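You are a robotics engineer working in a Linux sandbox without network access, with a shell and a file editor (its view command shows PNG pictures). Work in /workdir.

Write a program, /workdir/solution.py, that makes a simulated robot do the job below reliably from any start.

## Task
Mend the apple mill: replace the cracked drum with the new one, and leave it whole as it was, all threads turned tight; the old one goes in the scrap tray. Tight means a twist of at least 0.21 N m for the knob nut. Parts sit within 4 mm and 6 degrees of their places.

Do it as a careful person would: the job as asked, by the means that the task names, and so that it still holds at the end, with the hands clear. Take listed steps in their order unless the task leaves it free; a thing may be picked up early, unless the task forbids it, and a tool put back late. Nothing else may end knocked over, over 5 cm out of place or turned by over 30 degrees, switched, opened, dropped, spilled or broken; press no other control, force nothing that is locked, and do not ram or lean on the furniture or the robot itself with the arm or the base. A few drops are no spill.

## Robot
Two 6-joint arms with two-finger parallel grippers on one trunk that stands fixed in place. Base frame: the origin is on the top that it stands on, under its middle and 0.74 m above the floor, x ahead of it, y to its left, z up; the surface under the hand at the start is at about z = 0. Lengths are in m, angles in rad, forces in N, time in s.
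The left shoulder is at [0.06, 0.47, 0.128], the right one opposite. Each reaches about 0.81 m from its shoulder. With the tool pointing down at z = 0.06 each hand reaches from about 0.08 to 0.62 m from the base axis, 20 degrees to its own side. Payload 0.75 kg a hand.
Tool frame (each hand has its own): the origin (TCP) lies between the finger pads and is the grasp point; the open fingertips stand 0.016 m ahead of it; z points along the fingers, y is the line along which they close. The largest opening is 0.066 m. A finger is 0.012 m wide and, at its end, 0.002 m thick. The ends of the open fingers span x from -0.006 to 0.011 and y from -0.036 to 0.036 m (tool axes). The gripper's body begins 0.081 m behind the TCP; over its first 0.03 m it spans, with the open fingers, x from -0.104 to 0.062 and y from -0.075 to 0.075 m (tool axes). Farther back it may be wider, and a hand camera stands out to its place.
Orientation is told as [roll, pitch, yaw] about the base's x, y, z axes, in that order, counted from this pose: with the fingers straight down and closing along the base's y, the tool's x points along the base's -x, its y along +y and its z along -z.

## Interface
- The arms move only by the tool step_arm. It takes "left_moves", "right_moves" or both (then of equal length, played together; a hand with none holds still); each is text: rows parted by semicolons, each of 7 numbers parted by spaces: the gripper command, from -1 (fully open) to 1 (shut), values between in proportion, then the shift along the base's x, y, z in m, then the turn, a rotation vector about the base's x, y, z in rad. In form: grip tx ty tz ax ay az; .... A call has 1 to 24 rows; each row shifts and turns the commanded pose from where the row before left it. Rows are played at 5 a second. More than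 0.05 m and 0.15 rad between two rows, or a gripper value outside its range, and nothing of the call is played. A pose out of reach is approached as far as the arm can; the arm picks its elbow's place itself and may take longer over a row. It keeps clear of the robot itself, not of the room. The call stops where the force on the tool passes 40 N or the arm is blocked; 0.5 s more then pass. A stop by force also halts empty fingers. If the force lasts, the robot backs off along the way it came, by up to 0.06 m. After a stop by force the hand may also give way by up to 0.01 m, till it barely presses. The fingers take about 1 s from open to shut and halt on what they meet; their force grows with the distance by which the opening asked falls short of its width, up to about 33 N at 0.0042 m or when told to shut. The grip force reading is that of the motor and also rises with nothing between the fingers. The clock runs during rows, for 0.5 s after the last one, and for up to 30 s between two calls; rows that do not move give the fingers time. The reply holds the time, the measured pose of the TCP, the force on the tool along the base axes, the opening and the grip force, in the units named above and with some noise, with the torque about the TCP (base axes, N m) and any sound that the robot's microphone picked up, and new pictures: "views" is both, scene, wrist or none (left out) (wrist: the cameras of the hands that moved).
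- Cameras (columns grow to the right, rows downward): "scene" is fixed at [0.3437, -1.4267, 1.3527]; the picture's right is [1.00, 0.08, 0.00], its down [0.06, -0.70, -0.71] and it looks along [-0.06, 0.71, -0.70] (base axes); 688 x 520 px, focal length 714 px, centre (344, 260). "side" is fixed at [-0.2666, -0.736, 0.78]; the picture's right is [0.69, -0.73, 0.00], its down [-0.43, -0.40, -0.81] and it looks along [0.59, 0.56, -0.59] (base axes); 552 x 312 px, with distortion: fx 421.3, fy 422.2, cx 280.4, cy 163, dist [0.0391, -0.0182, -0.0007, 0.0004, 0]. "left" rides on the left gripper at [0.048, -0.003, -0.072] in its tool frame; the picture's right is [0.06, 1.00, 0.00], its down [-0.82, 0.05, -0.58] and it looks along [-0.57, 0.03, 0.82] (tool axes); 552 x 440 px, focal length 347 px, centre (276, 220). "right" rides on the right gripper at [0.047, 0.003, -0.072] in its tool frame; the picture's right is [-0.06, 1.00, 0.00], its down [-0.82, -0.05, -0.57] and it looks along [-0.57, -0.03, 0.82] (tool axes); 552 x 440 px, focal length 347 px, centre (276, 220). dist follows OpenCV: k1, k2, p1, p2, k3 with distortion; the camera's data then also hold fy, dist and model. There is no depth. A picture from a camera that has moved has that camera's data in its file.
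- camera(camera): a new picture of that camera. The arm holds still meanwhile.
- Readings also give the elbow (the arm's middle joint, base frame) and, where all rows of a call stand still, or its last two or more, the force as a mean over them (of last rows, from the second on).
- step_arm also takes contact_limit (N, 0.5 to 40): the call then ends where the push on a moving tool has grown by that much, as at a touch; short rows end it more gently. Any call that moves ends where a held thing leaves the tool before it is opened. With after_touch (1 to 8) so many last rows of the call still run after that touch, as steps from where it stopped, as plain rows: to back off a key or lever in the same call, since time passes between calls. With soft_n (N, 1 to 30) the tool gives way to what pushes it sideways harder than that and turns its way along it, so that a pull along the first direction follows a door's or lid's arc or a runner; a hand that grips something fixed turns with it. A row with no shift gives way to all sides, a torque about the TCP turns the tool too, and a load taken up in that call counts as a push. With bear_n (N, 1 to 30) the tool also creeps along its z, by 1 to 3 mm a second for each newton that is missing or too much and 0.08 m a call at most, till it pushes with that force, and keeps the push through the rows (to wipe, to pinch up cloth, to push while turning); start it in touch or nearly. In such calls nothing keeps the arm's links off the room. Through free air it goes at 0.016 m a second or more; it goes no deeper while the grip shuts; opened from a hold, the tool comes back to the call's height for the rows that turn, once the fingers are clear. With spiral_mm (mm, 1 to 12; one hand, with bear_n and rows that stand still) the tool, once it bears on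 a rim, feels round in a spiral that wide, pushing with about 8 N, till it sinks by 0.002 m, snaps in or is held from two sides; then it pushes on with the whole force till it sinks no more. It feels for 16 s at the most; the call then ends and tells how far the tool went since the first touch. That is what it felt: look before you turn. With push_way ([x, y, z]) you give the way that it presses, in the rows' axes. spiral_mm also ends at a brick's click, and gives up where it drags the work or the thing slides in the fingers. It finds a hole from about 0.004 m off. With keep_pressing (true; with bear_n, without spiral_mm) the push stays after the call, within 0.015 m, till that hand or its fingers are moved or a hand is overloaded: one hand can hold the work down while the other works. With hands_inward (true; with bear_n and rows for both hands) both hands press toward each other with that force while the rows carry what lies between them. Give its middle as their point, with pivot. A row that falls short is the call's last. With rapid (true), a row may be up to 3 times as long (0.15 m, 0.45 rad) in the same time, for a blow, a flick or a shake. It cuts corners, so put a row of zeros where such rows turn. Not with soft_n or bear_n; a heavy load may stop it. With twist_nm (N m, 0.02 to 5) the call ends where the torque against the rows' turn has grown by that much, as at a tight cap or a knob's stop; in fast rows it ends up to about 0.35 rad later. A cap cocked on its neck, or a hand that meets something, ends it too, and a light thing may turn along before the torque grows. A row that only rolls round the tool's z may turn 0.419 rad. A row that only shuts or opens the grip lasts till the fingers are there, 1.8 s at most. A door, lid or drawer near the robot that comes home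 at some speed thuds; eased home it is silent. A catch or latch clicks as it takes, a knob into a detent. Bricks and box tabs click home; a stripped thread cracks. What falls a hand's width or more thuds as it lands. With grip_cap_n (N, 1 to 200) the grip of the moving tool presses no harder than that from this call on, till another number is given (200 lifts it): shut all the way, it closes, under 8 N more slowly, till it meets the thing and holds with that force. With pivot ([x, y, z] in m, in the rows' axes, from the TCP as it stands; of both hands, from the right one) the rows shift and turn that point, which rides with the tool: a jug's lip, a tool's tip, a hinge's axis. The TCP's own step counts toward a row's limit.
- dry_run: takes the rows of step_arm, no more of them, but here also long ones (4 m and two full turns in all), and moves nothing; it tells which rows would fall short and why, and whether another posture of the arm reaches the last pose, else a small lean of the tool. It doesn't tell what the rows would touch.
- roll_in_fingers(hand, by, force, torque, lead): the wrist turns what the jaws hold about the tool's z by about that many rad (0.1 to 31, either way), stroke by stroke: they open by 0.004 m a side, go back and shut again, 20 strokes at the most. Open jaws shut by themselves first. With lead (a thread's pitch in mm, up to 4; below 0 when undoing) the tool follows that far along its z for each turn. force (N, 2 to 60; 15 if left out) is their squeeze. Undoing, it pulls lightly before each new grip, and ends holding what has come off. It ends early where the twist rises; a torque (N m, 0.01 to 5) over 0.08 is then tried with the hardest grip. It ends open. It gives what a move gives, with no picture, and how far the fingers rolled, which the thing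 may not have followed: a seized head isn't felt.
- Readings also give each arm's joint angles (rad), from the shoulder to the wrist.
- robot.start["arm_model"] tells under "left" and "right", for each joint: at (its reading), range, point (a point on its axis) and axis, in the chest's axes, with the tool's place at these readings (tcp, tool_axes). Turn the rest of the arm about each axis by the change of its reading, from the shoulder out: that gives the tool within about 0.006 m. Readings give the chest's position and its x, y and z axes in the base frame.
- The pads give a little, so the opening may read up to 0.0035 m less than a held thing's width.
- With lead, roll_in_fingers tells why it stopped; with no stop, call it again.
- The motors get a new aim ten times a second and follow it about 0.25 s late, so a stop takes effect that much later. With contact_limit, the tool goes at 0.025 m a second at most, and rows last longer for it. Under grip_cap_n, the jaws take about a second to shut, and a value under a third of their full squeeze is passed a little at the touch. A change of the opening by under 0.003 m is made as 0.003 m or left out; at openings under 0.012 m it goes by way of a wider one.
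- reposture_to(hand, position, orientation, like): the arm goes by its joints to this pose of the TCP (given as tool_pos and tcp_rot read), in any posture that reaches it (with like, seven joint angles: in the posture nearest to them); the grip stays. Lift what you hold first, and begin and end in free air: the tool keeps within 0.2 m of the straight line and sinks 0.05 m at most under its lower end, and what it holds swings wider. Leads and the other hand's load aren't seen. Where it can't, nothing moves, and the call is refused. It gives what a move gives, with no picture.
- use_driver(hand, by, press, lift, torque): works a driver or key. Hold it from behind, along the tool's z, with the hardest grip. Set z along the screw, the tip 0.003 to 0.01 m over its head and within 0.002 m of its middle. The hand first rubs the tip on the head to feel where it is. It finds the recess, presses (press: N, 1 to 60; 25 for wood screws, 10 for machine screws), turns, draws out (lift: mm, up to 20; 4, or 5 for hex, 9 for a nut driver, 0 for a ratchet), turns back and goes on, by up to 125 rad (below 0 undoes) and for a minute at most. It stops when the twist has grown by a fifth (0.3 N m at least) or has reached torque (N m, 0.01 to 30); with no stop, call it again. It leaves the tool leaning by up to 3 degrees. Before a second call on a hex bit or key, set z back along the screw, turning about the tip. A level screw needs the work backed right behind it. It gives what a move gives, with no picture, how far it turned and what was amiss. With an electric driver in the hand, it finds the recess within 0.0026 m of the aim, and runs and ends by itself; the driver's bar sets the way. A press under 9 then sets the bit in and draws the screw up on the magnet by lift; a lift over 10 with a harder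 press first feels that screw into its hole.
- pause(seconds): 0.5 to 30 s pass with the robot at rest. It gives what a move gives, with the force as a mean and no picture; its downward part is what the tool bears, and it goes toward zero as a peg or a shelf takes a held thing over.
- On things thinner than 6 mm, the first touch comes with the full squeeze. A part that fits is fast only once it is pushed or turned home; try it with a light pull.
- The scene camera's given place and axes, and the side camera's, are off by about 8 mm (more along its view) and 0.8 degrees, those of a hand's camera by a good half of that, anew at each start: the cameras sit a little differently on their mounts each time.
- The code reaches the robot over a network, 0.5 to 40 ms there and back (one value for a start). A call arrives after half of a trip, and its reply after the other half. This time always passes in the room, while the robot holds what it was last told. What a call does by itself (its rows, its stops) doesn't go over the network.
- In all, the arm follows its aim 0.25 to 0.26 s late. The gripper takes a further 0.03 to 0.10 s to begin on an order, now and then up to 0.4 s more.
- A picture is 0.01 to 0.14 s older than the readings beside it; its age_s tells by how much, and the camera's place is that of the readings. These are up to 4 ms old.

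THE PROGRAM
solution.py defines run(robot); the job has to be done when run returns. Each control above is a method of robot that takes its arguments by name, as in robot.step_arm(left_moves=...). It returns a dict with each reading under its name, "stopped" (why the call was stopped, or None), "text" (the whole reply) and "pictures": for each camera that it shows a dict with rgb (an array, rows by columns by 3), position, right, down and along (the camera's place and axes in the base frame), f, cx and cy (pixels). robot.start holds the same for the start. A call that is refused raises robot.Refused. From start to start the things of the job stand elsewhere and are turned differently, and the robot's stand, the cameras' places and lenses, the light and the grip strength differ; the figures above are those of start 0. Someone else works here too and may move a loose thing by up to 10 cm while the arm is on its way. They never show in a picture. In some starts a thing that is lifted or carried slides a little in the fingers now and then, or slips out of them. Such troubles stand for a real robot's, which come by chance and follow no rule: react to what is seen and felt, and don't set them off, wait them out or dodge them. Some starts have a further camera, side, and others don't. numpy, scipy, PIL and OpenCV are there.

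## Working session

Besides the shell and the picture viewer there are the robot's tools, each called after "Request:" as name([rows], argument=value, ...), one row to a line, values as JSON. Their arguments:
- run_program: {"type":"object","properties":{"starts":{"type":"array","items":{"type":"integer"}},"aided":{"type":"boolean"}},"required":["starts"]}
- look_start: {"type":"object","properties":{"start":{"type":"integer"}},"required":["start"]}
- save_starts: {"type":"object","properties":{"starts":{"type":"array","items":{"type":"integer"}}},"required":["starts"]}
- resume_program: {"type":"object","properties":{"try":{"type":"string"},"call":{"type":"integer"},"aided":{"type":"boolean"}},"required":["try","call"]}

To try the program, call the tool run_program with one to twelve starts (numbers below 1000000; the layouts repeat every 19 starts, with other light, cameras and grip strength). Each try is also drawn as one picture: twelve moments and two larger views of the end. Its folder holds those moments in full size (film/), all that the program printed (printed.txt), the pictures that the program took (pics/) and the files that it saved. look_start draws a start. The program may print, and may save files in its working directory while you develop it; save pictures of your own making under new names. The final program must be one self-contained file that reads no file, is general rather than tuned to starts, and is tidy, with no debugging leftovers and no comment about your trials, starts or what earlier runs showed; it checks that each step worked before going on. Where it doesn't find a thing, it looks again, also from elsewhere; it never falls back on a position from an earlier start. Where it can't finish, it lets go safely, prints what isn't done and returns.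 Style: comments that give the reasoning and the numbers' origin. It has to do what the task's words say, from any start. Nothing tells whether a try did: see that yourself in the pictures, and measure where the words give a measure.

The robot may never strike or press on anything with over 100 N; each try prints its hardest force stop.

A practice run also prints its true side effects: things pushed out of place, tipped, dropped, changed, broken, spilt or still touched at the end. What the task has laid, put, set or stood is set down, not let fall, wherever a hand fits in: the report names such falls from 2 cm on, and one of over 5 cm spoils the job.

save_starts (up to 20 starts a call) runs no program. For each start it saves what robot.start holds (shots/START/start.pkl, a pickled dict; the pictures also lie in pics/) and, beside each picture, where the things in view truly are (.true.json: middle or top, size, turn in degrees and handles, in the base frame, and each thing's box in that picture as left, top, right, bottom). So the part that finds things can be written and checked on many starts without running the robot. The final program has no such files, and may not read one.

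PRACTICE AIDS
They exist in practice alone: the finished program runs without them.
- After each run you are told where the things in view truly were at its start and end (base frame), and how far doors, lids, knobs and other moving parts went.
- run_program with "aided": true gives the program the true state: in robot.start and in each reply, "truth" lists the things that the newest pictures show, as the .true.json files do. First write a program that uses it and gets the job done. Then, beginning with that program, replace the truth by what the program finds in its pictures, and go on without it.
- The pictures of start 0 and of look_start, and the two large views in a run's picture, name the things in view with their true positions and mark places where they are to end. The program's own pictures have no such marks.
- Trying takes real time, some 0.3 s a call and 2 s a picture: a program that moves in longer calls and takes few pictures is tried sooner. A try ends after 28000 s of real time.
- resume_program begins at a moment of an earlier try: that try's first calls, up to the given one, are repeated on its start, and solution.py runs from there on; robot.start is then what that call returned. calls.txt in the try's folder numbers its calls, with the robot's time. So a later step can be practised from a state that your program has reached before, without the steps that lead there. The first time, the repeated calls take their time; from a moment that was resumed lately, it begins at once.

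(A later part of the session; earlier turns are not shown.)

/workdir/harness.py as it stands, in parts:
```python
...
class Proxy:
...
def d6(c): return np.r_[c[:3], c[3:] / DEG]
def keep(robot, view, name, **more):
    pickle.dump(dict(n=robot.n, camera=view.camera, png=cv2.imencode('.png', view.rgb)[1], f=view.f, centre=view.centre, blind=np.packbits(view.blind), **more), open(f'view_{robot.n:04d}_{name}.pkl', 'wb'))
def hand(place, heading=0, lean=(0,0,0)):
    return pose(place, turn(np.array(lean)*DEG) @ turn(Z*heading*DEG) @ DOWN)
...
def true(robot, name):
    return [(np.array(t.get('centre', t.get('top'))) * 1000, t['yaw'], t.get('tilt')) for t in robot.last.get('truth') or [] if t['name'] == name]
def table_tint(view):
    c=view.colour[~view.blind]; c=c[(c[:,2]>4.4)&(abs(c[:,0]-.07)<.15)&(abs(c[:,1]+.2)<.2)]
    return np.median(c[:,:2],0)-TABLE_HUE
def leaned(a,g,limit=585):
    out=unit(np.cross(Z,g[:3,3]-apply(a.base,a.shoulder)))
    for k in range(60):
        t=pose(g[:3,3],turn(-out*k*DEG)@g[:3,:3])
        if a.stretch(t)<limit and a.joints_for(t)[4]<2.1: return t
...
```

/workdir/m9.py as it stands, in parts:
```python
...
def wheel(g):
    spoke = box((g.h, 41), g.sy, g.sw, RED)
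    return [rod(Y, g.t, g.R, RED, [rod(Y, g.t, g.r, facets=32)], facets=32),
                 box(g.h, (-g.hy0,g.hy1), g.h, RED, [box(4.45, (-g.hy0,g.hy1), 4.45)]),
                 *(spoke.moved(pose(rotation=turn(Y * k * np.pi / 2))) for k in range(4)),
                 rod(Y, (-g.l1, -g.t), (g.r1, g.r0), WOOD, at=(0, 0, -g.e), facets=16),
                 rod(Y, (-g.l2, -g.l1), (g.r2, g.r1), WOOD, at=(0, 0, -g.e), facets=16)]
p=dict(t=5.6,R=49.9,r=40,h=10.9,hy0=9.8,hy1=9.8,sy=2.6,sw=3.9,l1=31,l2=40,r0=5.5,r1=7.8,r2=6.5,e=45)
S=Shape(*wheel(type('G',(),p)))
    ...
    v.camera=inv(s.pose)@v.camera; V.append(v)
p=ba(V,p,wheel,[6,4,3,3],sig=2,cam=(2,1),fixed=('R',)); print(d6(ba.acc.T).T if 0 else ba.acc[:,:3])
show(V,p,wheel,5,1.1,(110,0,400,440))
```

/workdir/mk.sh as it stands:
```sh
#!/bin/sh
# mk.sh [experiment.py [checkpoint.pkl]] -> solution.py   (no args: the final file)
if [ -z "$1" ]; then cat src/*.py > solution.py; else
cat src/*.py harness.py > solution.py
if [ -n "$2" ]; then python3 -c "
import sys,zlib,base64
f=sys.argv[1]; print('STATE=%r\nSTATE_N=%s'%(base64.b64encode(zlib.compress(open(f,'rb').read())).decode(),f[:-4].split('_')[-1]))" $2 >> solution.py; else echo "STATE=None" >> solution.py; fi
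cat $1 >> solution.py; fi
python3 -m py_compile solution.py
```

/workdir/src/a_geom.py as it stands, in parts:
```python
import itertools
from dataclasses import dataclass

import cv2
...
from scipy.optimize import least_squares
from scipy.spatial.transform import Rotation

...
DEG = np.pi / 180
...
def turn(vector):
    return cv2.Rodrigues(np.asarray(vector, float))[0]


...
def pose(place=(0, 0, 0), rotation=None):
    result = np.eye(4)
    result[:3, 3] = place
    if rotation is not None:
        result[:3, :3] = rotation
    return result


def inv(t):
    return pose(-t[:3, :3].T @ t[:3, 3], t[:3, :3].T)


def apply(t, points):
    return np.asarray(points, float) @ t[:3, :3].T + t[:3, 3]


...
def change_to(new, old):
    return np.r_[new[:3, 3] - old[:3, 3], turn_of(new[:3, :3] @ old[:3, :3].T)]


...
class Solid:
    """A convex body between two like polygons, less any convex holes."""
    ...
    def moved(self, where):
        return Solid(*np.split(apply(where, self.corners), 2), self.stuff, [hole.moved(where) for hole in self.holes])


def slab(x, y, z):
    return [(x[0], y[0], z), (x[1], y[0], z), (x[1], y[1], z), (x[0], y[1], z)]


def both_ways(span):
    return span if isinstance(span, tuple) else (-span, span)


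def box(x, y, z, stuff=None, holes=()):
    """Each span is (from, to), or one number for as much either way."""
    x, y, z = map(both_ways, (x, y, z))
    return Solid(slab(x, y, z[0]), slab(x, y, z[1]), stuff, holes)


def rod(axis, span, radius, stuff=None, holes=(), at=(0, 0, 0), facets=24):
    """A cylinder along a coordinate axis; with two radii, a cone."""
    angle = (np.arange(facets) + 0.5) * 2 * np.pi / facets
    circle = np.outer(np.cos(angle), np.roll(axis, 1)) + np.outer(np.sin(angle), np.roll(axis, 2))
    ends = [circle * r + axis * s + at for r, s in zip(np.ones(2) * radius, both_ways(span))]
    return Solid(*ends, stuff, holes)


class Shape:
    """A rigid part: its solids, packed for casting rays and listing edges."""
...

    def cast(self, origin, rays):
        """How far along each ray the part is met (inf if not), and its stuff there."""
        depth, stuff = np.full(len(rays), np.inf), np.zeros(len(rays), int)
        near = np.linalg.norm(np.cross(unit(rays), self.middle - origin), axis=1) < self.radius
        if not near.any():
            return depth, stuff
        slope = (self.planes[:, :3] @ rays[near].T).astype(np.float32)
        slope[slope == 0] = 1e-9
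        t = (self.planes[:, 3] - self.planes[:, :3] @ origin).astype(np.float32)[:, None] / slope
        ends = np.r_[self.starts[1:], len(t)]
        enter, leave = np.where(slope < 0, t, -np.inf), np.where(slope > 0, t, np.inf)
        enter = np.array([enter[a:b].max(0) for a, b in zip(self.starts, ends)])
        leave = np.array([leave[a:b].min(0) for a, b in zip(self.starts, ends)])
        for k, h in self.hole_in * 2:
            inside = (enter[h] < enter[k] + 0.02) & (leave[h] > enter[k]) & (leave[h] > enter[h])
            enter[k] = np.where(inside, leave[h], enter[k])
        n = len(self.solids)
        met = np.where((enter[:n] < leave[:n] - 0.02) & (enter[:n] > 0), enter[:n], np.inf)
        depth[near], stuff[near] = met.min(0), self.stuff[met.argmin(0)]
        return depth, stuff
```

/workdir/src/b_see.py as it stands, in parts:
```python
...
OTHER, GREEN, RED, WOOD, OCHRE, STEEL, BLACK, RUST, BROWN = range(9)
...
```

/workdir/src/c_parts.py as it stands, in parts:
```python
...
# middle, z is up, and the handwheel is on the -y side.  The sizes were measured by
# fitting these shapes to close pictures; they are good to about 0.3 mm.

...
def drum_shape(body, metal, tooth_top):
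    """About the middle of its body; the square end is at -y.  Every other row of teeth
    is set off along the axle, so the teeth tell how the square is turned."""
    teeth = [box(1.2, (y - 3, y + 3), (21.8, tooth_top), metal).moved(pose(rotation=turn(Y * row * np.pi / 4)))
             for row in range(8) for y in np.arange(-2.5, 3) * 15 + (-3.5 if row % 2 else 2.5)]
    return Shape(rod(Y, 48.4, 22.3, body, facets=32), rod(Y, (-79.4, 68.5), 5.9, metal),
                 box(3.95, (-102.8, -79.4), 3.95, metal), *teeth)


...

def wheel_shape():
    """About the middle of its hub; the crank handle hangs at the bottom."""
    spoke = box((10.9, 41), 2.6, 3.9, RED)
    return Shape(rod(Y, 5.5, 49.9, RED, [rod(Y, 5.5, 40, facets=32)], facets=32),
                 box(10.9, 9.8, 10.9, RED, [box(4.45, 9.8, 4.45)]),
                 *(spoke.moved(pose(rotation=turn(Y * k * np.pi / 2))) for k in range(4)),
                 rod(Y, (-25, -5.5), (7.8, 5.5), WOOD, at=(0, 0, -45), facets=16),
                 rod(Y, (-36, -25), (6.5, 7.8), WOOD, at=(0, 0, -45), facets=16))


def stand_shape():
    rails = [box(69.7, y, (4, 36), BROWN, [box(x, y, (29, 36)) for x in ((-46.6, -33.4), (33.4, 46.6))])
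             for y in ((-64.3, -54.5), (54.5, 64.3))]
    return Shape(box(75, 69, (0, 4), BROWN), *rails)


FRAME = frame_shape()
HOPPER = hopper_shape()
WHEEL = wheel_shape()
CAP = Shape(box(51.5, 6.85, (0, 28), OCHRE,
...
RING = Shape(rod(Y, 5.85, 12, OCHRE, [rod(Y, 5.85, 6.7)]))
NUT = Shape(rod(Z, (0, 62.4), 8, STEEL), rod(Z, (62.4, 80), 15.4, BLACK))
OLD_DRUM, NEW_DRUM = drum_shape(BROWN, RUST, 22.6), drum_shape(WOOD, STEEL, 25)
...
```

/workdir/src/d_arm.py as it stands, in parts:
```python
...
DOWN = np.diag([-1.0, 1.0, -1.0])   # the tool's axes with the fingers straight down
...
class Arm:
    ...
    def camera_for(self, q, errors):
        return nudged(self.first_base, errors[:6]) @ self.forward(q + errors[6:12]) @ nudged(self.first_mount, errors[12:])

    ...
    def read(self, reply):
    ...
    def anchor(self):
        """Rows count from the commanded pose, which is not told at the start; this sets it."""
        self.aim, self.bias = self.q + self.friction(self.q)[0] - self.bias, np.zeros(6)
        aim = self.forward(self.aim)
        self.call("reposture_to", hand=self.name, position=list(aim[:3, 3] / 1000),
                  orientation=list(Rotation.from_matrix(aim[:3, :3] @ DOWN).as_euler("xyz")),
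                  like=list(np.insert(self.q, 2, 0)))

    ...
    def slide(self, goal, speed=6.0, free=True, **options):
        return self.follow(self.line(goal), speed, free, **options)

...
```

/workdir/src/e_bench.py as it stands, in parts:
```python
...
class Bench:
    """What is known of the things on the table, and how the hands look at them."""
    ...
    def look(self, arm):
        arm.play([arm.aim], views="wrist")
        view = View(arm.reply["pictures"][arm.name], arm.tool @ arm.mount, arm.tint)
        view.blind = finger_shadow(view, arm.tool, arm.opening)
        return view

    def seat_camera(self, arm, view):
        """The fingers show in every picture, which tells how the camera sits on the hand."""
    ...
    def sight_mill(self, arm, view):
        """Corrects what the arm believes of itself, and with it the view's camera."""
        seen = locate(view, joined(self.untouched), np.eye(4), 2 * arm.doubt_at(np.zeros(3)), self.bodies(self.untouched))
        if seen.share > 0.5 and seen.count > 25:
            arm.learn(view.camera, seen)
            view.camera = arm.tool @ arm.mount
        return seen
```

View /workdir/v/a.png

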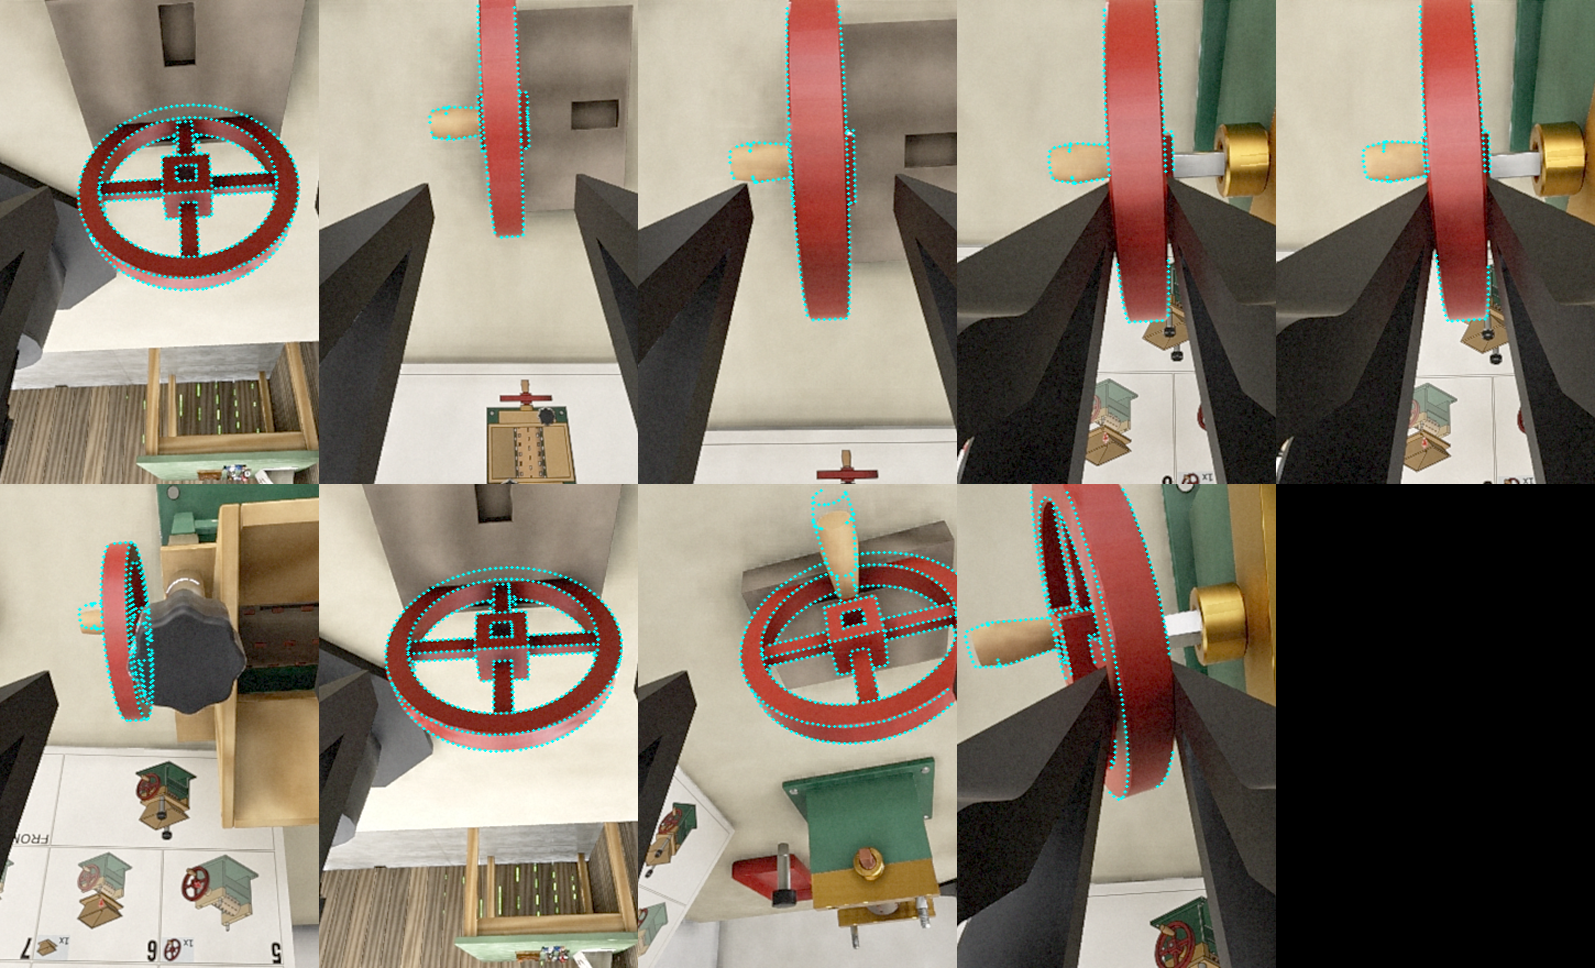

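```bash
cd /workdir; sed -i 's/l1=31,l2=40,r0=5.5,r1=7.8,r2=6.5,e=45/l1=28,l2=36.2,r0=5.5,r1=8,r2=6.4,e=30/; s/t=5.6,R=49.9,r=40,/t=5.75,R=49.9,r=40.5,/; s/\[6,4,3,3\],sig=2/[8,6,4,3,3],sig=3/' m9.py; sed -i 's/(-g.l1, -g.t), (g.r1, g.r0)/(-g.l1, -g.sy), (g.r1, g.r0)/' m9.py; python3 m9.py
```

```text
648 0.76 [-0.01 -0.62 -0.33  0.02  0.08  0.16]
653 0.78 [-0.68 -0.19 -0.02  0.22  0.17  0.27]
655 0.86 [-0.95 -0.22  1.45 -0.31 -1.03 -0.03]
674 0.87 [-1.06 -0.01  0.53 -0.39  0.27 -0.3 ]
712 0.89 [-0.89 -0.09  0.47 -0.48  0.41 -0.33]
32 0.51 [ 0.28 -0.21 -0.8  -0.19 -0.72  0.07]
292 0.76 [-0.26 -1.56 -1.    0.52 -0.37  0.18]
297 0.75 [-0.9  -0.95 -0.63 -0.15 -0.2  -0.02]
684 0.84 [-0.63 -0.21 -2.89  0.51 10.24 -1.35]
inl 0.74 rms 0.44
t=5.69 r=40.42 h=10.88 hy0=9.73 hy1=9.83 sy=2.57 sw=3.73 l1=27.58 l2=35.82 r0=5.23 r1=8.02 r2=6.45 e=27.78
[[-0.01 -0.01  0.02]
 [ 0.   -0.01 -0.02]
 [-0.67  0.1   0.96]
 [-0.21  0.11  0.52]
 [-0.34  0.09  0.64]
 [ 0.08 -0.16 -0.69]
 [ 0.02  0.06  0.08]
 [-0.01 -0.08  0.09]
 [-0.08 -0.12  0.21]]
```

View /workdir/v/a.png

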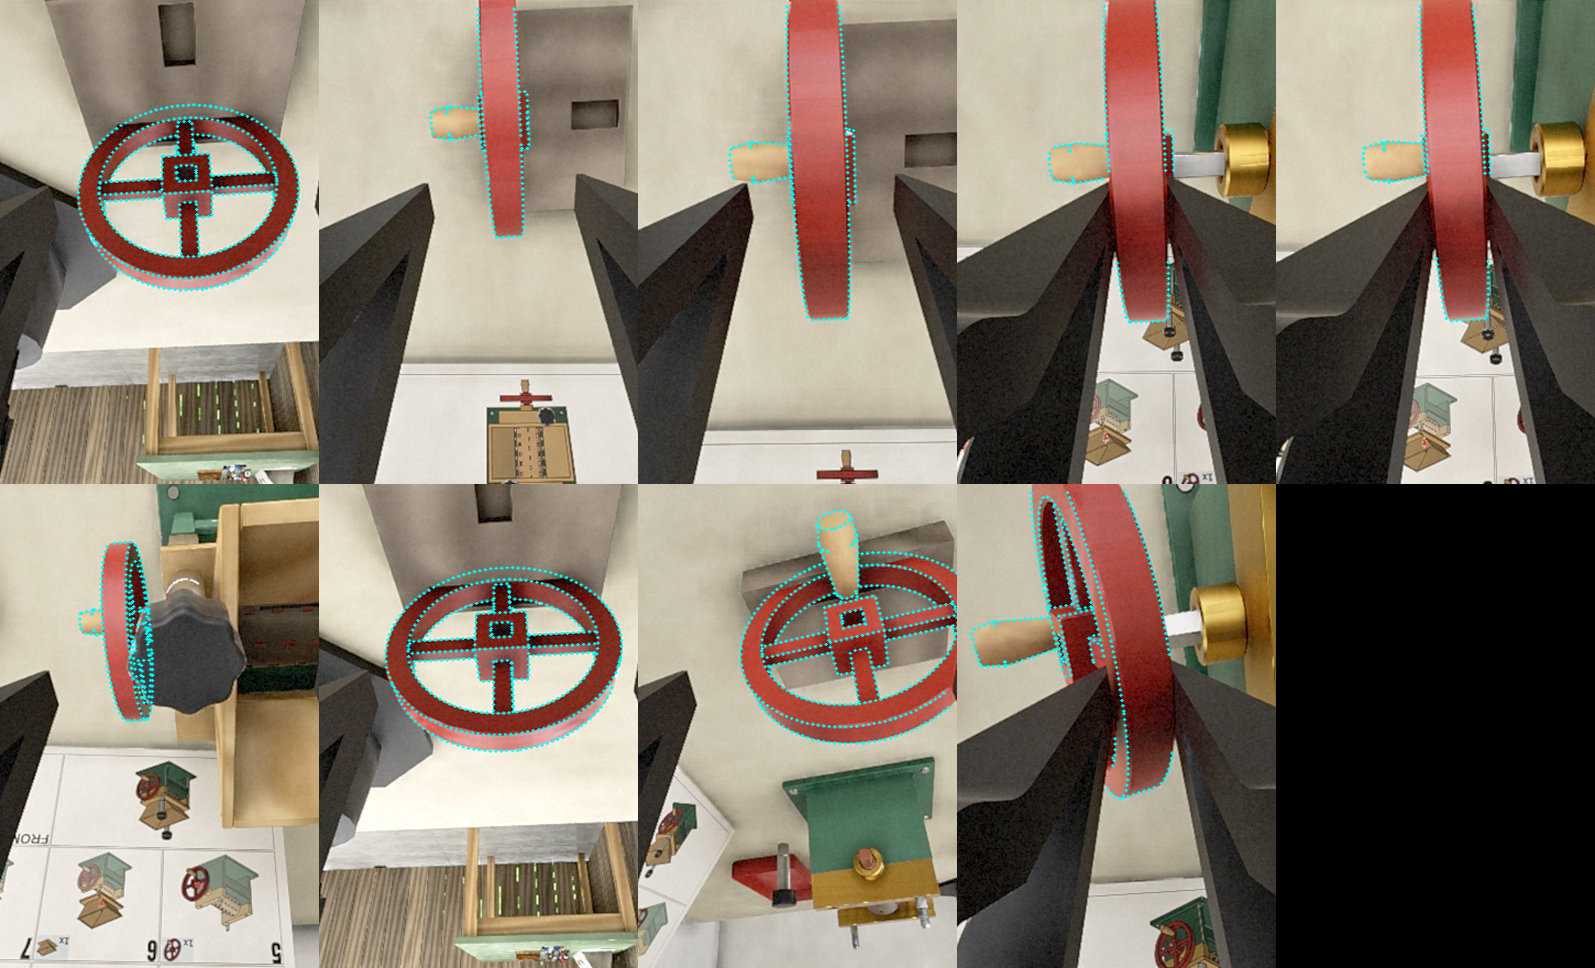

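```bash
cd /workdir
python3 - <<'EOF'
import json,glob,pickle,numpy as np
for s in range(19):
    T={}
    for f in glob.glob(f'shots/{s}/pics/*.true.json'):
        for t in json.load(open(f))['things']: T[t['name']]=t
    g=lambda n:'%s y%d t%d'%([int(v*1000) for v in T[n]['centre']],T[n]['yaw'],T[n]['tilt']) if n in T else '-'
    st=pickle.load(open(f'shots/{s}/start.pkl','rb'))
    print(s,g('wooden hopper')[:11],'| drum',g('new drum'),T['new drum']['foot_top_z'],'| stand',g('drum stand'),'| blk',g('slotted block'),'| tray',g('scrap tray'),'|',st['left_tool_pos'][2],[k for k in T if k not in ('new drum','spacer ring','handwheel','bearing cap','wooden hopper','knob nut','cracked drum','scrap tray inside','drum stand','scrap tray','slotted block')])
EOF
```

```text
0 [255, -60,  | drum [398, -22, 24] y27 t0 [0.0, 0.047] | stand [270, 190, 18] y-90 t0 | blk [230, -322, 9] y-90 t0 | tray [430, 200, 13] y-90 t0 | 0.3152 []
1 [205, -60,  | drum [40, 180, 30] y-148 t0 [0.006, 0.053] | stand [104, 210, 18] y-56 t0 | blk [180, -322, 9] y-90 t0 | tray [380, 200, 13] y-90 t0 | 0.3149 ['leaflet']
2 [255, -60,  | drum [68, 224, 24] y24 t170 [-0.004, 0.051] | stand [229, 178, 18] y-115 t0 | blk [230, -322, 9] y-90 t0 | tray [430, 200, 13] y-90 t0 | 0.315 []
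3 [255, 40, 1 | drum [93, 165, 24] y67 t0 [0.0, 0.047] | stand [270, 290, 18] y-90 t0 | blk [230, -222, 9] y-90 t0 | tray [430, 300, 13] y-90 t0 | 0.3164 ['leaflet']
4 [255, -60,  | drum [104, -141, 24] y-105 t0 [0.0, 0.047] | stand [270, 190, 18] y-90 t0 | blk [230, -322, 9] y-90 t0 | tray [430, 200, 13] y-90 t0 | 0.3152 []
5 [255, 140,  | drum [39, 200, 24] y-125 t0 [0.0, 0.047] | stand [270, 390, 18] y-90 t0 | blk - | tray [430, 400, 13] y-90 t0 | 0.3589 ['leaflet']
6 [255, 40, 1 | drum [139, 218, 28] y33 t4 [-0.001, 0.058] | stand [231, 216, 18] y-81 t0 | blk [230, -222, 9] y-90 t0 | tray [430, 300, 13] y-90 t0 | 0.3164 ['leaflet']
7 [155, -10,  | drum [20, 255, 26] y146 t82 [-0.007, 0.058] | stand [137, 259, 18] y-88 t0 | blk [130, -272, 9] y-90 t0 | tray [330, 250, 13] y-90 t0 | 0.316 ['leaflet']
8 [255, -60,  | drum [64, 144, 24] y-124 t0 [0.0, 0.047] | stand [270, 190, 18] y-90 t0 | blk [230, -322, 9] y-90 t0 | tray [430, 200, 13] y-90 t0 | 0.3154 ['leaflet']
9 [255, -60,  | drum [250, 73, 24] y146 t0 [0.0, 0.047] | stand [270, 190, 18] y-90 t0 | blk [230, -322, 9] y-90 t0 | tray [430, 200, 13] y-90 t0 | 0.3153 ['leaflet']
10 [255, 140,  | drum [64, 208, 24] y98 t0 [0.0, 0.047] | stand [270, 390, 18] y-90 t0 | blk - | tray [430, 400, 13] y-90 t0 | 0.3162 []
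11 [255, -10,  | drum [172, 119, 24] y7 t0 [0.0, 0.047] | stand [270, 240, 18] y-90 t0 | blk [230, -272, 9] y-90 t0 | tray [430, 250, 13] y-90 t0 | 0.3153 ['leaflet']
12 [255, -60,  | drum [126, -58, 24] y-104 t0 [0.0, 0.047] | stand [270, 190, 18] y-90 t0 | blk [230, -322, 9] y-90 t0 | tray [430, 200, 13] y-90 t0 | 0.3151 ['leaflet']
13 [255, -60,  | drum [233, 67, 24] y-10 t0 [0.0, 0.047] | stand [270, 190, 18] y-90 t0 | blk [230, -322, 9] y-90 t0 | tray [430, 200, 13] y-90 t0 | 0.3151 ['leaflet']
14 [155, -10,  | drum [73, 249, 30] y14 t0 [0.006, 0.053] | stand [131, 254, 18] y-71 t0 | blk [130, -272, 9] y-90 t0 | tray [330, 250, 13] y-90 t0 | 0.3495 ['leaflet']
15 [255, -60,  | drum [163, 79, 24] y-15 t0 [0.0, 0.047] | stand [270, 190, 18] y-90 t0 | blk [230, -322, 9] y-90 t0 | tray [430, 200, 13] y-90 t0 | 0.315 []
16 [255, 40, 1 | drum [51, 129, 28] y20 t11 [-0.006, 0.061] | stand [127, 194, 18] y-59 t0 | blk [230, -222, 9] y-90 t0 | tray [430, 300, 13] y-90 t0 | 0.3154 ['leaflet']
17 [255, -60,  | drum [244, 57, 24] y169 t0 [0.0, 0.047] | stand [270, 190, 18] y-90 t0 | blk [230, -322, 9] y-90 t0 | tray [430, 200, 13] y-90 t0 | 0.3148 ['leaflet']
18 [255, -60,  | drum [156, 221, 29] y31 t11 [-0.006, 0.063] | stand [238, 224, 18] y-75 t0 | blk [230, -322, 9] y-90 t0 | tray [430, 200, 13] y-90 t0 | 0.3153 []
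```

```bash
cd /workdir; cp -r src src_ctx3; python3 - <<'EOF'
import re
def sub(f,a,b,n=1):
    s=open(f).read(); assert a in s,(f,a); open(f,'w').write(s.replace(a,b,n))
f='src/a_geom.py'
sub(f,"from dataclasses import dataclass\n","from dataclasses import dataclass, field\nfrom functools import cache, cached_property\n")
sub(f,"from scipy.spatial.transform","from scipy.spatial import cKDTree\nfrom scipy.spatial.transform")
sub(f,"def inv(t):","""def turned(axis, degrees):
    return pose(rotation=turn(axis * degrees * DEG))


def inv(t):""")
sub(f,"""        return Solid(*np.split(apply(where, self.corners), 2), self.stuff, [hole.moved(where) for hole in self.holes])
""","""        return Solid(*np.split(apply(where, self.corners), 2), self.stuff, [hole.moved(where) for hole in self.holes])

    def outside(self, points):
        \"\"\"How far at least each point lies outside it; below zero within.\"\"\"
        far = (self.planes[:, :3] @ points.T - self.planes[:, 3:]).max(0)
        for hole in self.holes:
            far = np.maximum(far, -hole.outside(points))
        return far

    def surface(self, gap, scale=0.998):
        \"\"\"Points just under its faces and those of its holes, at most `gap` apart.\"\"\"
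        def between(a, b):
            return np.linspace(a, b, 2 + int(np.linalg.norm(b - a, axis=1).max() / gap)).reshape(-1, 3)

        ends = self.corners.reshape(2, -1, 3)
        rims = between(self.corners, np.roll(ends, 1, 1).reshape(-1, 3)).reshape(-1, *ends.shape)
        first, second = rims[:, 0].reshape(-1, 3), rims[:, 1].reshape(-1, 3)
        points = np.vstack([between(first, second)] + [between(rim, 0 * rim + rim.mean(0)) for rim in (first, second)])
        points = self.corners.mean(0) + scale * (points - self.corners.mean(0))
        if not self.holes:
            return points
        points = np.vstack([points] + [hole.surface(gap, 1.002) for hole in self.holes])
        return points[self.outside(points) < 0.01]
""")
sub(f,"""    def cast(self, origin, rays):
        \"\"\"How far""","""    @cached_property
    def skin(self):
        \"\"\"Points all over its surface, and the stuff at each.\"\"\"
        gap = np.clip(self.radius / 22, 2, 12)
        faces = [solid.surface(gap) for solid in self.solids]
        points, stuff = np.vstack(faces), np.repeat(self.stuff, [len(face) for face in faces])
        kept = np.unique(np.round(points / gap * 1.4), axis=0, return_index=True)[1]
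        return points[kept], stuff[kept]

    def cast(self, origin, rays):
        \"\"\"How far""")
f='src/c_parts.py'
s=open(f).read()
a=s.index("def wheel_shape"); b=s.index("def stand_shape")
s=s[:a]+'''def wheel_shape():
    """About the middle of its hub; the crank handle hangs below it."""
    spoke = box((10.9, 41), 2.55, 3.75, RED)
    return Shape(rod(Y, 5.75, 49.9, RED, [rod(Y, 5.75, 40.4, facets=32)], facets=48),
                 box(10.9, 9.8, 10.9, RED, [box(4.45, 9.8, 4.45)]),
                 *(spoke.moved(turned(Y, angle)) for angle in range(0, 360, 90)),
                 rod(Y, (-27.6, -2.55), (8, 5.2), WOOD, at=(0, 0, -27.8), facets=16),
                 rod(Y, (-35.8, -27.6), (6.45, 8), WOOD, at=(0, 0, -27.8), facets=16))


def nut_shape():
    """About its foot.  The head's eight lobes are made of two solids with four each."""
    rim = np.array([apply(turned(Z, lobe + side), (14.4 if side else 16.5) * X)
                    for lobe in range(0, 360, 90) for side in (-22.5, 0, 22.5)])
    half = Solid(rim + 60.3 * Z, rim + 79.8 * Z, BLACK)
    return Shape(rod(Z, (1, 60.3), 8.05, STEEL), half, half.moved(turned(Z, 45)), creases=False)


'''+s[b:]
s=s.replace("NUT = Shape(rod(Z, (0, 62.4), 8, STEEL), rod(Z, (62.4, 80), 15.4, BLACK))","NUT = nut_shape()")
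s=s.replace(".moved(pose(rotation=turn(Y * row * np.pi / 4)))",".moved(turned(Y, row * 45))")
open(f,'w').write(s)
EOF
cat > exp13.py <<'EOF'
def looking(target,distance,heading,slant):
    rot=turn(Z*heading*DEG)@turn(-Y*(slant-20)*DEG)@DOWN
    way=turn(Z*heading*DEG)@turn(-Y*slant*DEG)@-Z
    return pose(np.array(target)-distance*way-rot@(47.6,0,-71.7),rot)
def run(robot):
    robot=Proxy(robot); m=np.array(robot.truth['wooden hopper']['centre'])*1000*[1,1,0]
    b=Bench(robot,pose(-m)); log=[]
    for a in b.arms: a.anchor(); a.slide(hand(np.array((300,a.side*500,330))-m),30)
    log.append(('scene',robot.camera(camera='scene')['pictures']['scene']))
    for a in b.arms:
        s=a.side
        P=[looking((0,0,70),380,-s*h,sl) for h,sl in ((90,25),(45,30),(130,30))]+[looking(np.array((x,s*y,0))-m,470,h*s,sl) for x,y,h,sl in ((470,260,0,30),(300,260,0,15),(110,200,-150,25))]
        for k,p in enumerate(P):
            g=leaned(a,p); a.slide(g,30); v=b.look(a)
            if k==0: a.tint=table_tint(v); b.seat_camera(a,v); v=b.look(a)
            before=a.tool; f=b.sight_mill(a,v); print(a.name,k,g[:3,3]+m,'%.2f %d'%(f.share,f.count),d6(change_to(a.tool,before)))
            keep(robot,v,'s',q=a.q,tool=a.tool,opening=a.opening,arm=a.name,tint=a.tint); log.append((robot.n,a.name,a.q))
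        a.slide(hand(np.array((300,a.side*500,330))-m),30)
    pickle.dump(dict(log=log,m=m,truth=robot.truth,cams={e[0]:[x for x in b.arms if x.name==e[1]][0].camera_for(e[2],[x for x in b.arms if x.name==e[1]][0].errors) for e in log[1:]},base=[a.base for a in b.arms]),open('survey.pkl','wb'))
EOF
./mk.sh exp13.py
```

```text
(no output)
```

Request:
run_program(starts=[1,5,7,12], aided=true)

```text
start 1: the program ran to its end; ended at 80 s after 33 calls; force stops 0; side effects: none; picture: runs/032_start1/film.png
truly, at the start (base frame, m): new drum middle [0.04, 0.18, 0.03], turned -148.0 degrees; handwheel middle [0.205, -0.164, 0.09], turned 90.0 degrees; bearing cap middle [0.205, -0.002, 0.104], turned -90.0 degrees; bearing cap middle [0.205, -0.118, 0.104], turned -90.0 degrees; wooden hopper middle [0.205, -0.06, 0.146], turned -90.0 degrees; knob nut middle [0.241, -0.002, 0.166], turned -90.0 degrees; knob nut middle [0.169, -0.118, 0.166], turned -90.0 degrees; cracked drum middle [0.205, -0.077, 0.09], turned -90.0 degrees; scrap tray inside top [0.38, 0.2, 0.004], turned -90.0 degrees; scrap tray middle [0.38, 0.2, 0.013], turned -90.0 degrees; drum stand middle [0.104, 0.21, 0.018], turned -56.0 degrees; slotted block middle [0.18, -0.322, 0.009], turned -90.0 degrees; leaflet middle [0.5, -0.39, 0.133], turned -87.0 degrees
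truly, at the end (base frame, m): new drum middle [0.04, 0.18, 0.03], turned -148.0 degrees; handwheel middle [0.205, -0.164, 0.09], turned 90.0 degrees; bearing cap middle [0.205, -0.002, 0.104], turned -90.0 degrees; bearing cap middle [0.205, -0.118, 0.104], turned -90.0 degrees; wooden hopper middle [0.205, -0.06, 0.146], turned -90.0 degrees; knob nut middle [0.241, -0.002, 0.166], turned -90.0 degrees; knob nut middle [0.169, -0.118, 0.166], turned -90.0 degrees; cracked drum middle [0.205, -0.077, 0.09], turned -90.0 degrees; scrap tray inside top [0.38, 0.2, 0.004], turned -90.0 degrees; leaflet middle [0.5, -0.39, 0.133], turned -87.0 degrees; slotted block middle [0.18, -0.322, 0.009], turned -90.0 degrees; scrap tray middle [0.38, 0.2, 0.013], turned -90.0 degrees
left 0 [205.   46.9 347.1] 0.74 314 [-3.2 -8.3 -0.9 -1.5 -2.7  0.2]
left 1 [112.6  32.4 336.7] 0.75 374 [ 1.   0.5  1.7  0.2  0.2 -0.3]
left 2 [289.   40.1 336.7] 0.77 347 [ 0.2  0.7  0.8 -0.1 -0.1  0.4]
left 3 [294.3 260.  344.7] 0.00 0 [0. 0. 0. 0. 0. 0.]
left 4 [219.5 260.  378.4] 0.83 98 [ 1.2 -0.3  2.3  0.2 -0.  -0. ]
left 5 [235.5 272.5 358.7] 0.67 127 [-1.5  0.3  0.6 -0.  -0.3 -0.1]
right 0 [ 205.  -166.9  347.1] 0.61 238 [ 2.   3.7  0.4  0.6 -2.4 -0.2]
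right 1 [ 112.6 -152.4  336.7] 0.72 330 [ 0.6 -0.7  1.9  0.1  0.   0. ]
right 2 [ 289.  -160.1  336.7] 0.66 295 [-1.8 -0.3 -0.4  0.  -0.1 -0.3]
right 3 [ 294.3 -260.   344.7] 0.00 0 [0. 0. 0. 0. 0. 0.]
right 4 [ 219.5 -260.   378.4] 0.60 121 [ 1.  -0.2 -0.3 -0.1 -0.2  0. ]
right 5 [ 235.5 -272.5  358.7] 0.68 220 [-1.   0.2  1.3 -0.   0.1 -0.1]

start 5: the program ran to its end; ended at 77 s after 33 calls; force stops 0; side effects: none; picture: runs/032_start5/film.png
truly, at the start (base frame, m): new drum middle [0.039, 0.2, 0.024], turned -125.0 degrees; spacer ring middle [0.255, 0.068, 0.089], turned 90.0 degrees; handwheel middle [0.255, 0.036, 0.09], turned 90.0 degrees; bearing cap middle [0.255, 0.198, 0.104], turned -90.0 degrees; bearing cap middle [0.255, 0.082, 0.104], turned -90.0 degrees; wooden hopper middle [0.255, 0.14, 0.146], turned -90.0 degrees; knob nut middle [0.291, 0.198, 0.166], turned -90.0 degrees; knob nut middle [0.219, 0.082, 0.166], turned -90.0 degrees; scrap tray inside top [0.43, 0.4, 0.004], turned -90.0 degrees; drum stand middle [0.27, 0.39, 0.018], turned -90.0 degrees; scrap tray middle [0.43, 0.4, 0.013], turned -90.0 degrees; leaflet middle [0.519, -0.225, 0.133], turned -90.0 degrees
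truly, at the end (base frame, m): new drum middle [0.039, 0.2, 0.024], turned -125.0 degrees; spacer ring middle [0.255, 0.068, 0.089], turned 90.0 degrees; handwheel middle [0.255, 0.036, 0.09], turned 90.0 degrees; bearing cap middle [0.255, 0.198, 0.104], turned -90.0 degrees; bearing cap middle [0.255, 0.082, 0.104], turned -90.0 degrees; wooden hopper middle [0.255, 0.14, 0.146], turned -90.0 degrees; knob nut middle [0.291, 0.198, 0.166], turned -90.0 degrees; knob nut middle [0.219, 0.082, 0.166], turned -90.0 degrees; cracked drum middle [0.255, 0.123, 0.09], turned -90.0 degrees; scrap tray inside top [0.43, 0.4, 0.004], turned -90.0 degrees; drum stand middle [0.27, 0.39, 0.018], turned -90.0 degrees; scrap tray middle [0.43, 0.4, 0.013], turned -90.0 degrees; leaflet middle [0.519, -0.225, 0.133], turned -90.0 degrees
left 0 [255.  246.9 347.1] 0.76 352 [ 1.1 -0.  -1.1  0.3 -0.3 -0.6]
left 1 [162.6 232.4 336.7] 0.76 379 [ 1.3 -0.   0.3 -0.2 -0.  -0.2]
left 2 [339.  240.1 336.7] 0.79 416 [-0.8  1.2 -0.1  0.1 -0.1  0.2]
left 3 [294.3 260.  344.7] 0.86 47 [ 0.5  0.1  0.2 -0.  -0.1 -0. ]
left 4 [219.5 260.  378.4] 0.75 320 [-0.2  0.2 -0.3 -0.  -0.  -0.1]
left 5 [235.5 272.5 358.7] 0.81 288 [-0.3 -0.2  0.2  0.1  0.1 -0. ]
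right 0 [255.   33.1 347.1] 0.64 160 [ 0.5 -2.  -3.1 -0.3  1.3  1.4]
right 1 [162.6  47.6 336.7] 0.81 283 [ 1.1  2.3 -1.3 -0.4  0.1  0. ]
right 2 [339.   39.9 336.7] 0.80 236 [-1.   0.1  0.7 -0.1  0.1  0. ]
right 3 [ 294.3 -260.   344.7] 0.00 0 [0. 0. 0. 0. 0. 0.]
right 4 [ 219.5 -260.   378.4] 0.86 35 [ 2.2  0.1  1.2 -0.1 -0.4 -0.2]
right 5 [ 235.5 -272.5  358.7] 0.88 28 [-0.2 -0.2 -1.1 -0.   0.   0. ]

start 7: the program ran to its end; ended at 78 s after 33 calls; force stops 0; side effects: none; picture: runs/032_start7/film.png
truly, at the start (base frame, m): new drum middle [0.02, 0.255, 0.026], turned 146.0 degrees; handwheel middle [0.155, -0.114, 0.09], turned 90.0 degrees; bearing cap middle [0.155, 0.048, 0.104], turned -90.0 degrees; bearing cap middle [0.155, -0.068, 0.104], turned -90.0 degrees; wooden hopper middle [0.155, -0.01, 0.146], turned -90.0 degrees; knob nut middle [0.191, 0.048, 0.166], turned -90.0 degrees; knob nut middle [0.119, -0.068, 0.166], turned -90.0 degrees; cracked drum middle [0.155, -0.027, 0.09], turned -90.0 degrees; scrap tray inside top [0.33, 0.25, 0.004], turned -90.0 degrees; scrap tray middle [0.33, 0.25, 0.013], turned -90.0 degrees; drum stand middle [0.137, 0.259, 0.018], turned -88.0 degrees; leaflet middle [0.464, -0.21, 0.133], turned -104.0 degrees; slotted block middle [0.13, -0.272, 0.009], turned -90.0 degrees
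truly, at the end (base frame, m): new drum middle [0.02, 0.255, 0.026], turned 146.0 degrees; handwheel middle [0.155, -0.114, 0.09], turned 90.0 degrees; bearing cap middle [0.155, 0.048, 0.104], turned -90.0 degrees; bearing cap middle [0.155, -0.068, 0.104], turned -90.0 degrees; wooden hopper middle [0.155, -0.01, 0.146], turned -90.0 degrees; knob nut middle [0.191, 0.048, 0.166], turned -90.0 degrees; knob nut middle [0.119, -0.068, 0.166], turned -90.0 degrees; cracked drum middle [0.155, -0.027, 0.09], turned -90.0 degrees; scrap tray inside top [0.33, 0.25, 0.004], turned -90.0 degrees; scrap tray middle [0.33, 0.25, 0.013], turned -90.0 degrees; leaflet middle [0.464, -0.21, 0.133], turned -104.0 degrees; slotted block middle [0.13, -0.272, 0.009], turned -90.0 degrees; drum stand middle [0.137, 0.259, 0.018], turned -88.0 degrees
left 0 [155.   96.9 347.1] 0.80 361 [-0.7 -2.  -0.9  0.2 -1.  -4.7]
left 1 [ 62.6  82.4 336.7] 0.79 398 [ 1.4 -4.4  0.2  0.5  0.2  0. ]
left 2 [239.   90.1 336.7] 0.79 403 [-0.2  1.7 -0.1 -0.2 -0.2  0.3]
left 3 [294.3 260.  344.7] 0.00 0 [0. 0. 0. 0. 0. 0.]
left 4 [219.5 260.  378.4] 0.92 86 [ 0.9 -0.5  0.8  0.1  0.2 -0.1]
left 5 [235.5 272.5 358.7] 0.87 168 [-0.   0.1  0.9 -0.1 -0.1 -0.1]
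right 0 [ 155.  -116.9  347.1] 0.65 275 [ 4.4  0.  -4.4 -2.  -0.6 -7.2]
right 1 [  62.6 -102.4  336.7] 0.73 356 [ 1.2 -8.  -0.9  0.4  0.5 -0.1]
right 2 [ 239.  -110.1  336.7] 0.81 361 [-0.6  1.4  0.4  0.  -0.1 -0.1]
right 3 [ 294.3 -260.   344.7] 0.00 0 [0. 0. 0. 0. 0. 0.]
right 4 [ 219.5 -260.   378.4] 0.94 91 [ 1.7  0.2  0.7 -0.1 -0.1 -0.1]
right 5 [ 235.5 -272.5  358.7] 0.81 120 [-0.2 -0.4 -0.1  0.1  0.   0.2]

start 12: the program ran to its end; ended at 80 s after 33 calls; force stops 0; side effects: none; picture: runs/032_start12/film.png
truly, at the start (base frame, m): new drum middle [0.126, -0.058, 0.024], turned -104.0 degrees; spacer ring middle [0.255, -0.133, 0.089], turned 90.0 degrees; handwheel middle [0.255, -0.164, 0.09], turned 90.0 degrees; bearing cap middle [0.255, -0.002, 0.104], turned -90.0 degrees; bearing cap middle [0.255, -0.118, 0.104], turned -90.0 degrees; wooden hopper middle [0.255, -0.06, 0.146], turned -90.0 degrees; knob nut middle [0.291, -0.002, 0.166], turned -90.0 degrees; knob nut middle [0.219, -0.118, 0.166], turned -90.0 degrees; cracked drum middle [0.255, -0.077, 0.09], turned -90.0 degrees; scrap tray inside top [0.43, 0.2, 0.004], turned -90.0 degrees; drum stand middle [0.27, 0.19, 0.018], turned -90.0 degrees; slotted block middle [0.23, -0.322, 0.009], turned -90.0 degrees; scrap tray middle [0.43, 0.2, 0.013], turned -90.0 degrees; leaflet middle [0.559, -0.371, 0.133], turned -75.0 degrees
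truly, at the end (base frame, m): new drum middle [0.126, -0.058, 0.024], turned -104.0 degrees; spacer ring middle [0.255, -0.133, 0.089], turned 90.0 degrees; handwheel middle [0.255, -0.164, 0.09], turned 90.0 degrees; bearing cap middle [0.255, -0.002, 0.104], turned -90.0 degrees; bearing cap middle [0.255, -0.118, 0.104], turned -90.0 degrees; wooden hopper middle [0.255, -0.06, 0.146], turned -90.0 degrees; knob nut middle [0.291, -0.002, 0.166], turned -90.0 degrees; knob nut middle [0.219, -0.118, 0.166], turned -90.0 degrees; cracked drum middle [0.255, -0.077, 0.09], turned -90.0 degrees; scrap tray inside top [0.43, 0.2, 0.004], turned -90.0 degrees; leaflet middle [0.559, -0.371, 0.133], turned -75.0 degrees; slotted block middle [0.23, -0.322, 0.009], turned -90.0 degrees; drum stand middle [0.27, 0.19, 0.018], turned -90.0 degrees
left 0 [255.   46.9 347.1] 0.59 252 [ 9.9  5.7 -5.1  4.6 -2.6 -2.3]
left 1 [162.6  32.4 336.7] 0.71 348 [ 3.4  0.1  1.7 -0.2  0.3 -0.1]
left 2 [339.   40.1 336.7] 0.66 285 [ 0.1  1.3  0.1  0.1 -0.2  0.2]
left 3 [294.3 260.  344.7] 0.00 0 [0. 0. 0. 0. 0. 0.]
left 4 [219.5 260.  378.4] 0.76 137 [ 1.  -0.7  4.   0.2  0.  -0.1]
left 5 [235.5 272.5 358.7] 0.74 113 [-0.6 -0.3  1.   0.1  0.1 -0. ]
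right 0 [ 255.  -166.9  347.1] 0.53 218 [ 1.1 -6.5 -0.4 -0.8  2.6 -0.1]
right 1 [ 162.6 -152.4  336.7] 0.69 331 [ 1.9 -1.3 -1.4 -0.   0.2  0.1]
right 2 [ 339.  -160.1  336.7] 0.67 305 [-0.9 -0.9 -0.   0.  -0.  -0. ]
right 3 [ 294.3 -260.   344.7] 0.93 27 [ 1.1  0.5  0.8  0.  -0.2 -0.2]
right 4 [ 219.5 -260.   378.4] 0.71 225 [ 0.8 -0.4 -0.4  0.1  0.1  0.1]
right 5 [ 235.5 -272.5  358.7] 0.69 181 [-1.   0.1  0.5 -0.   0.1 -0.2]
```

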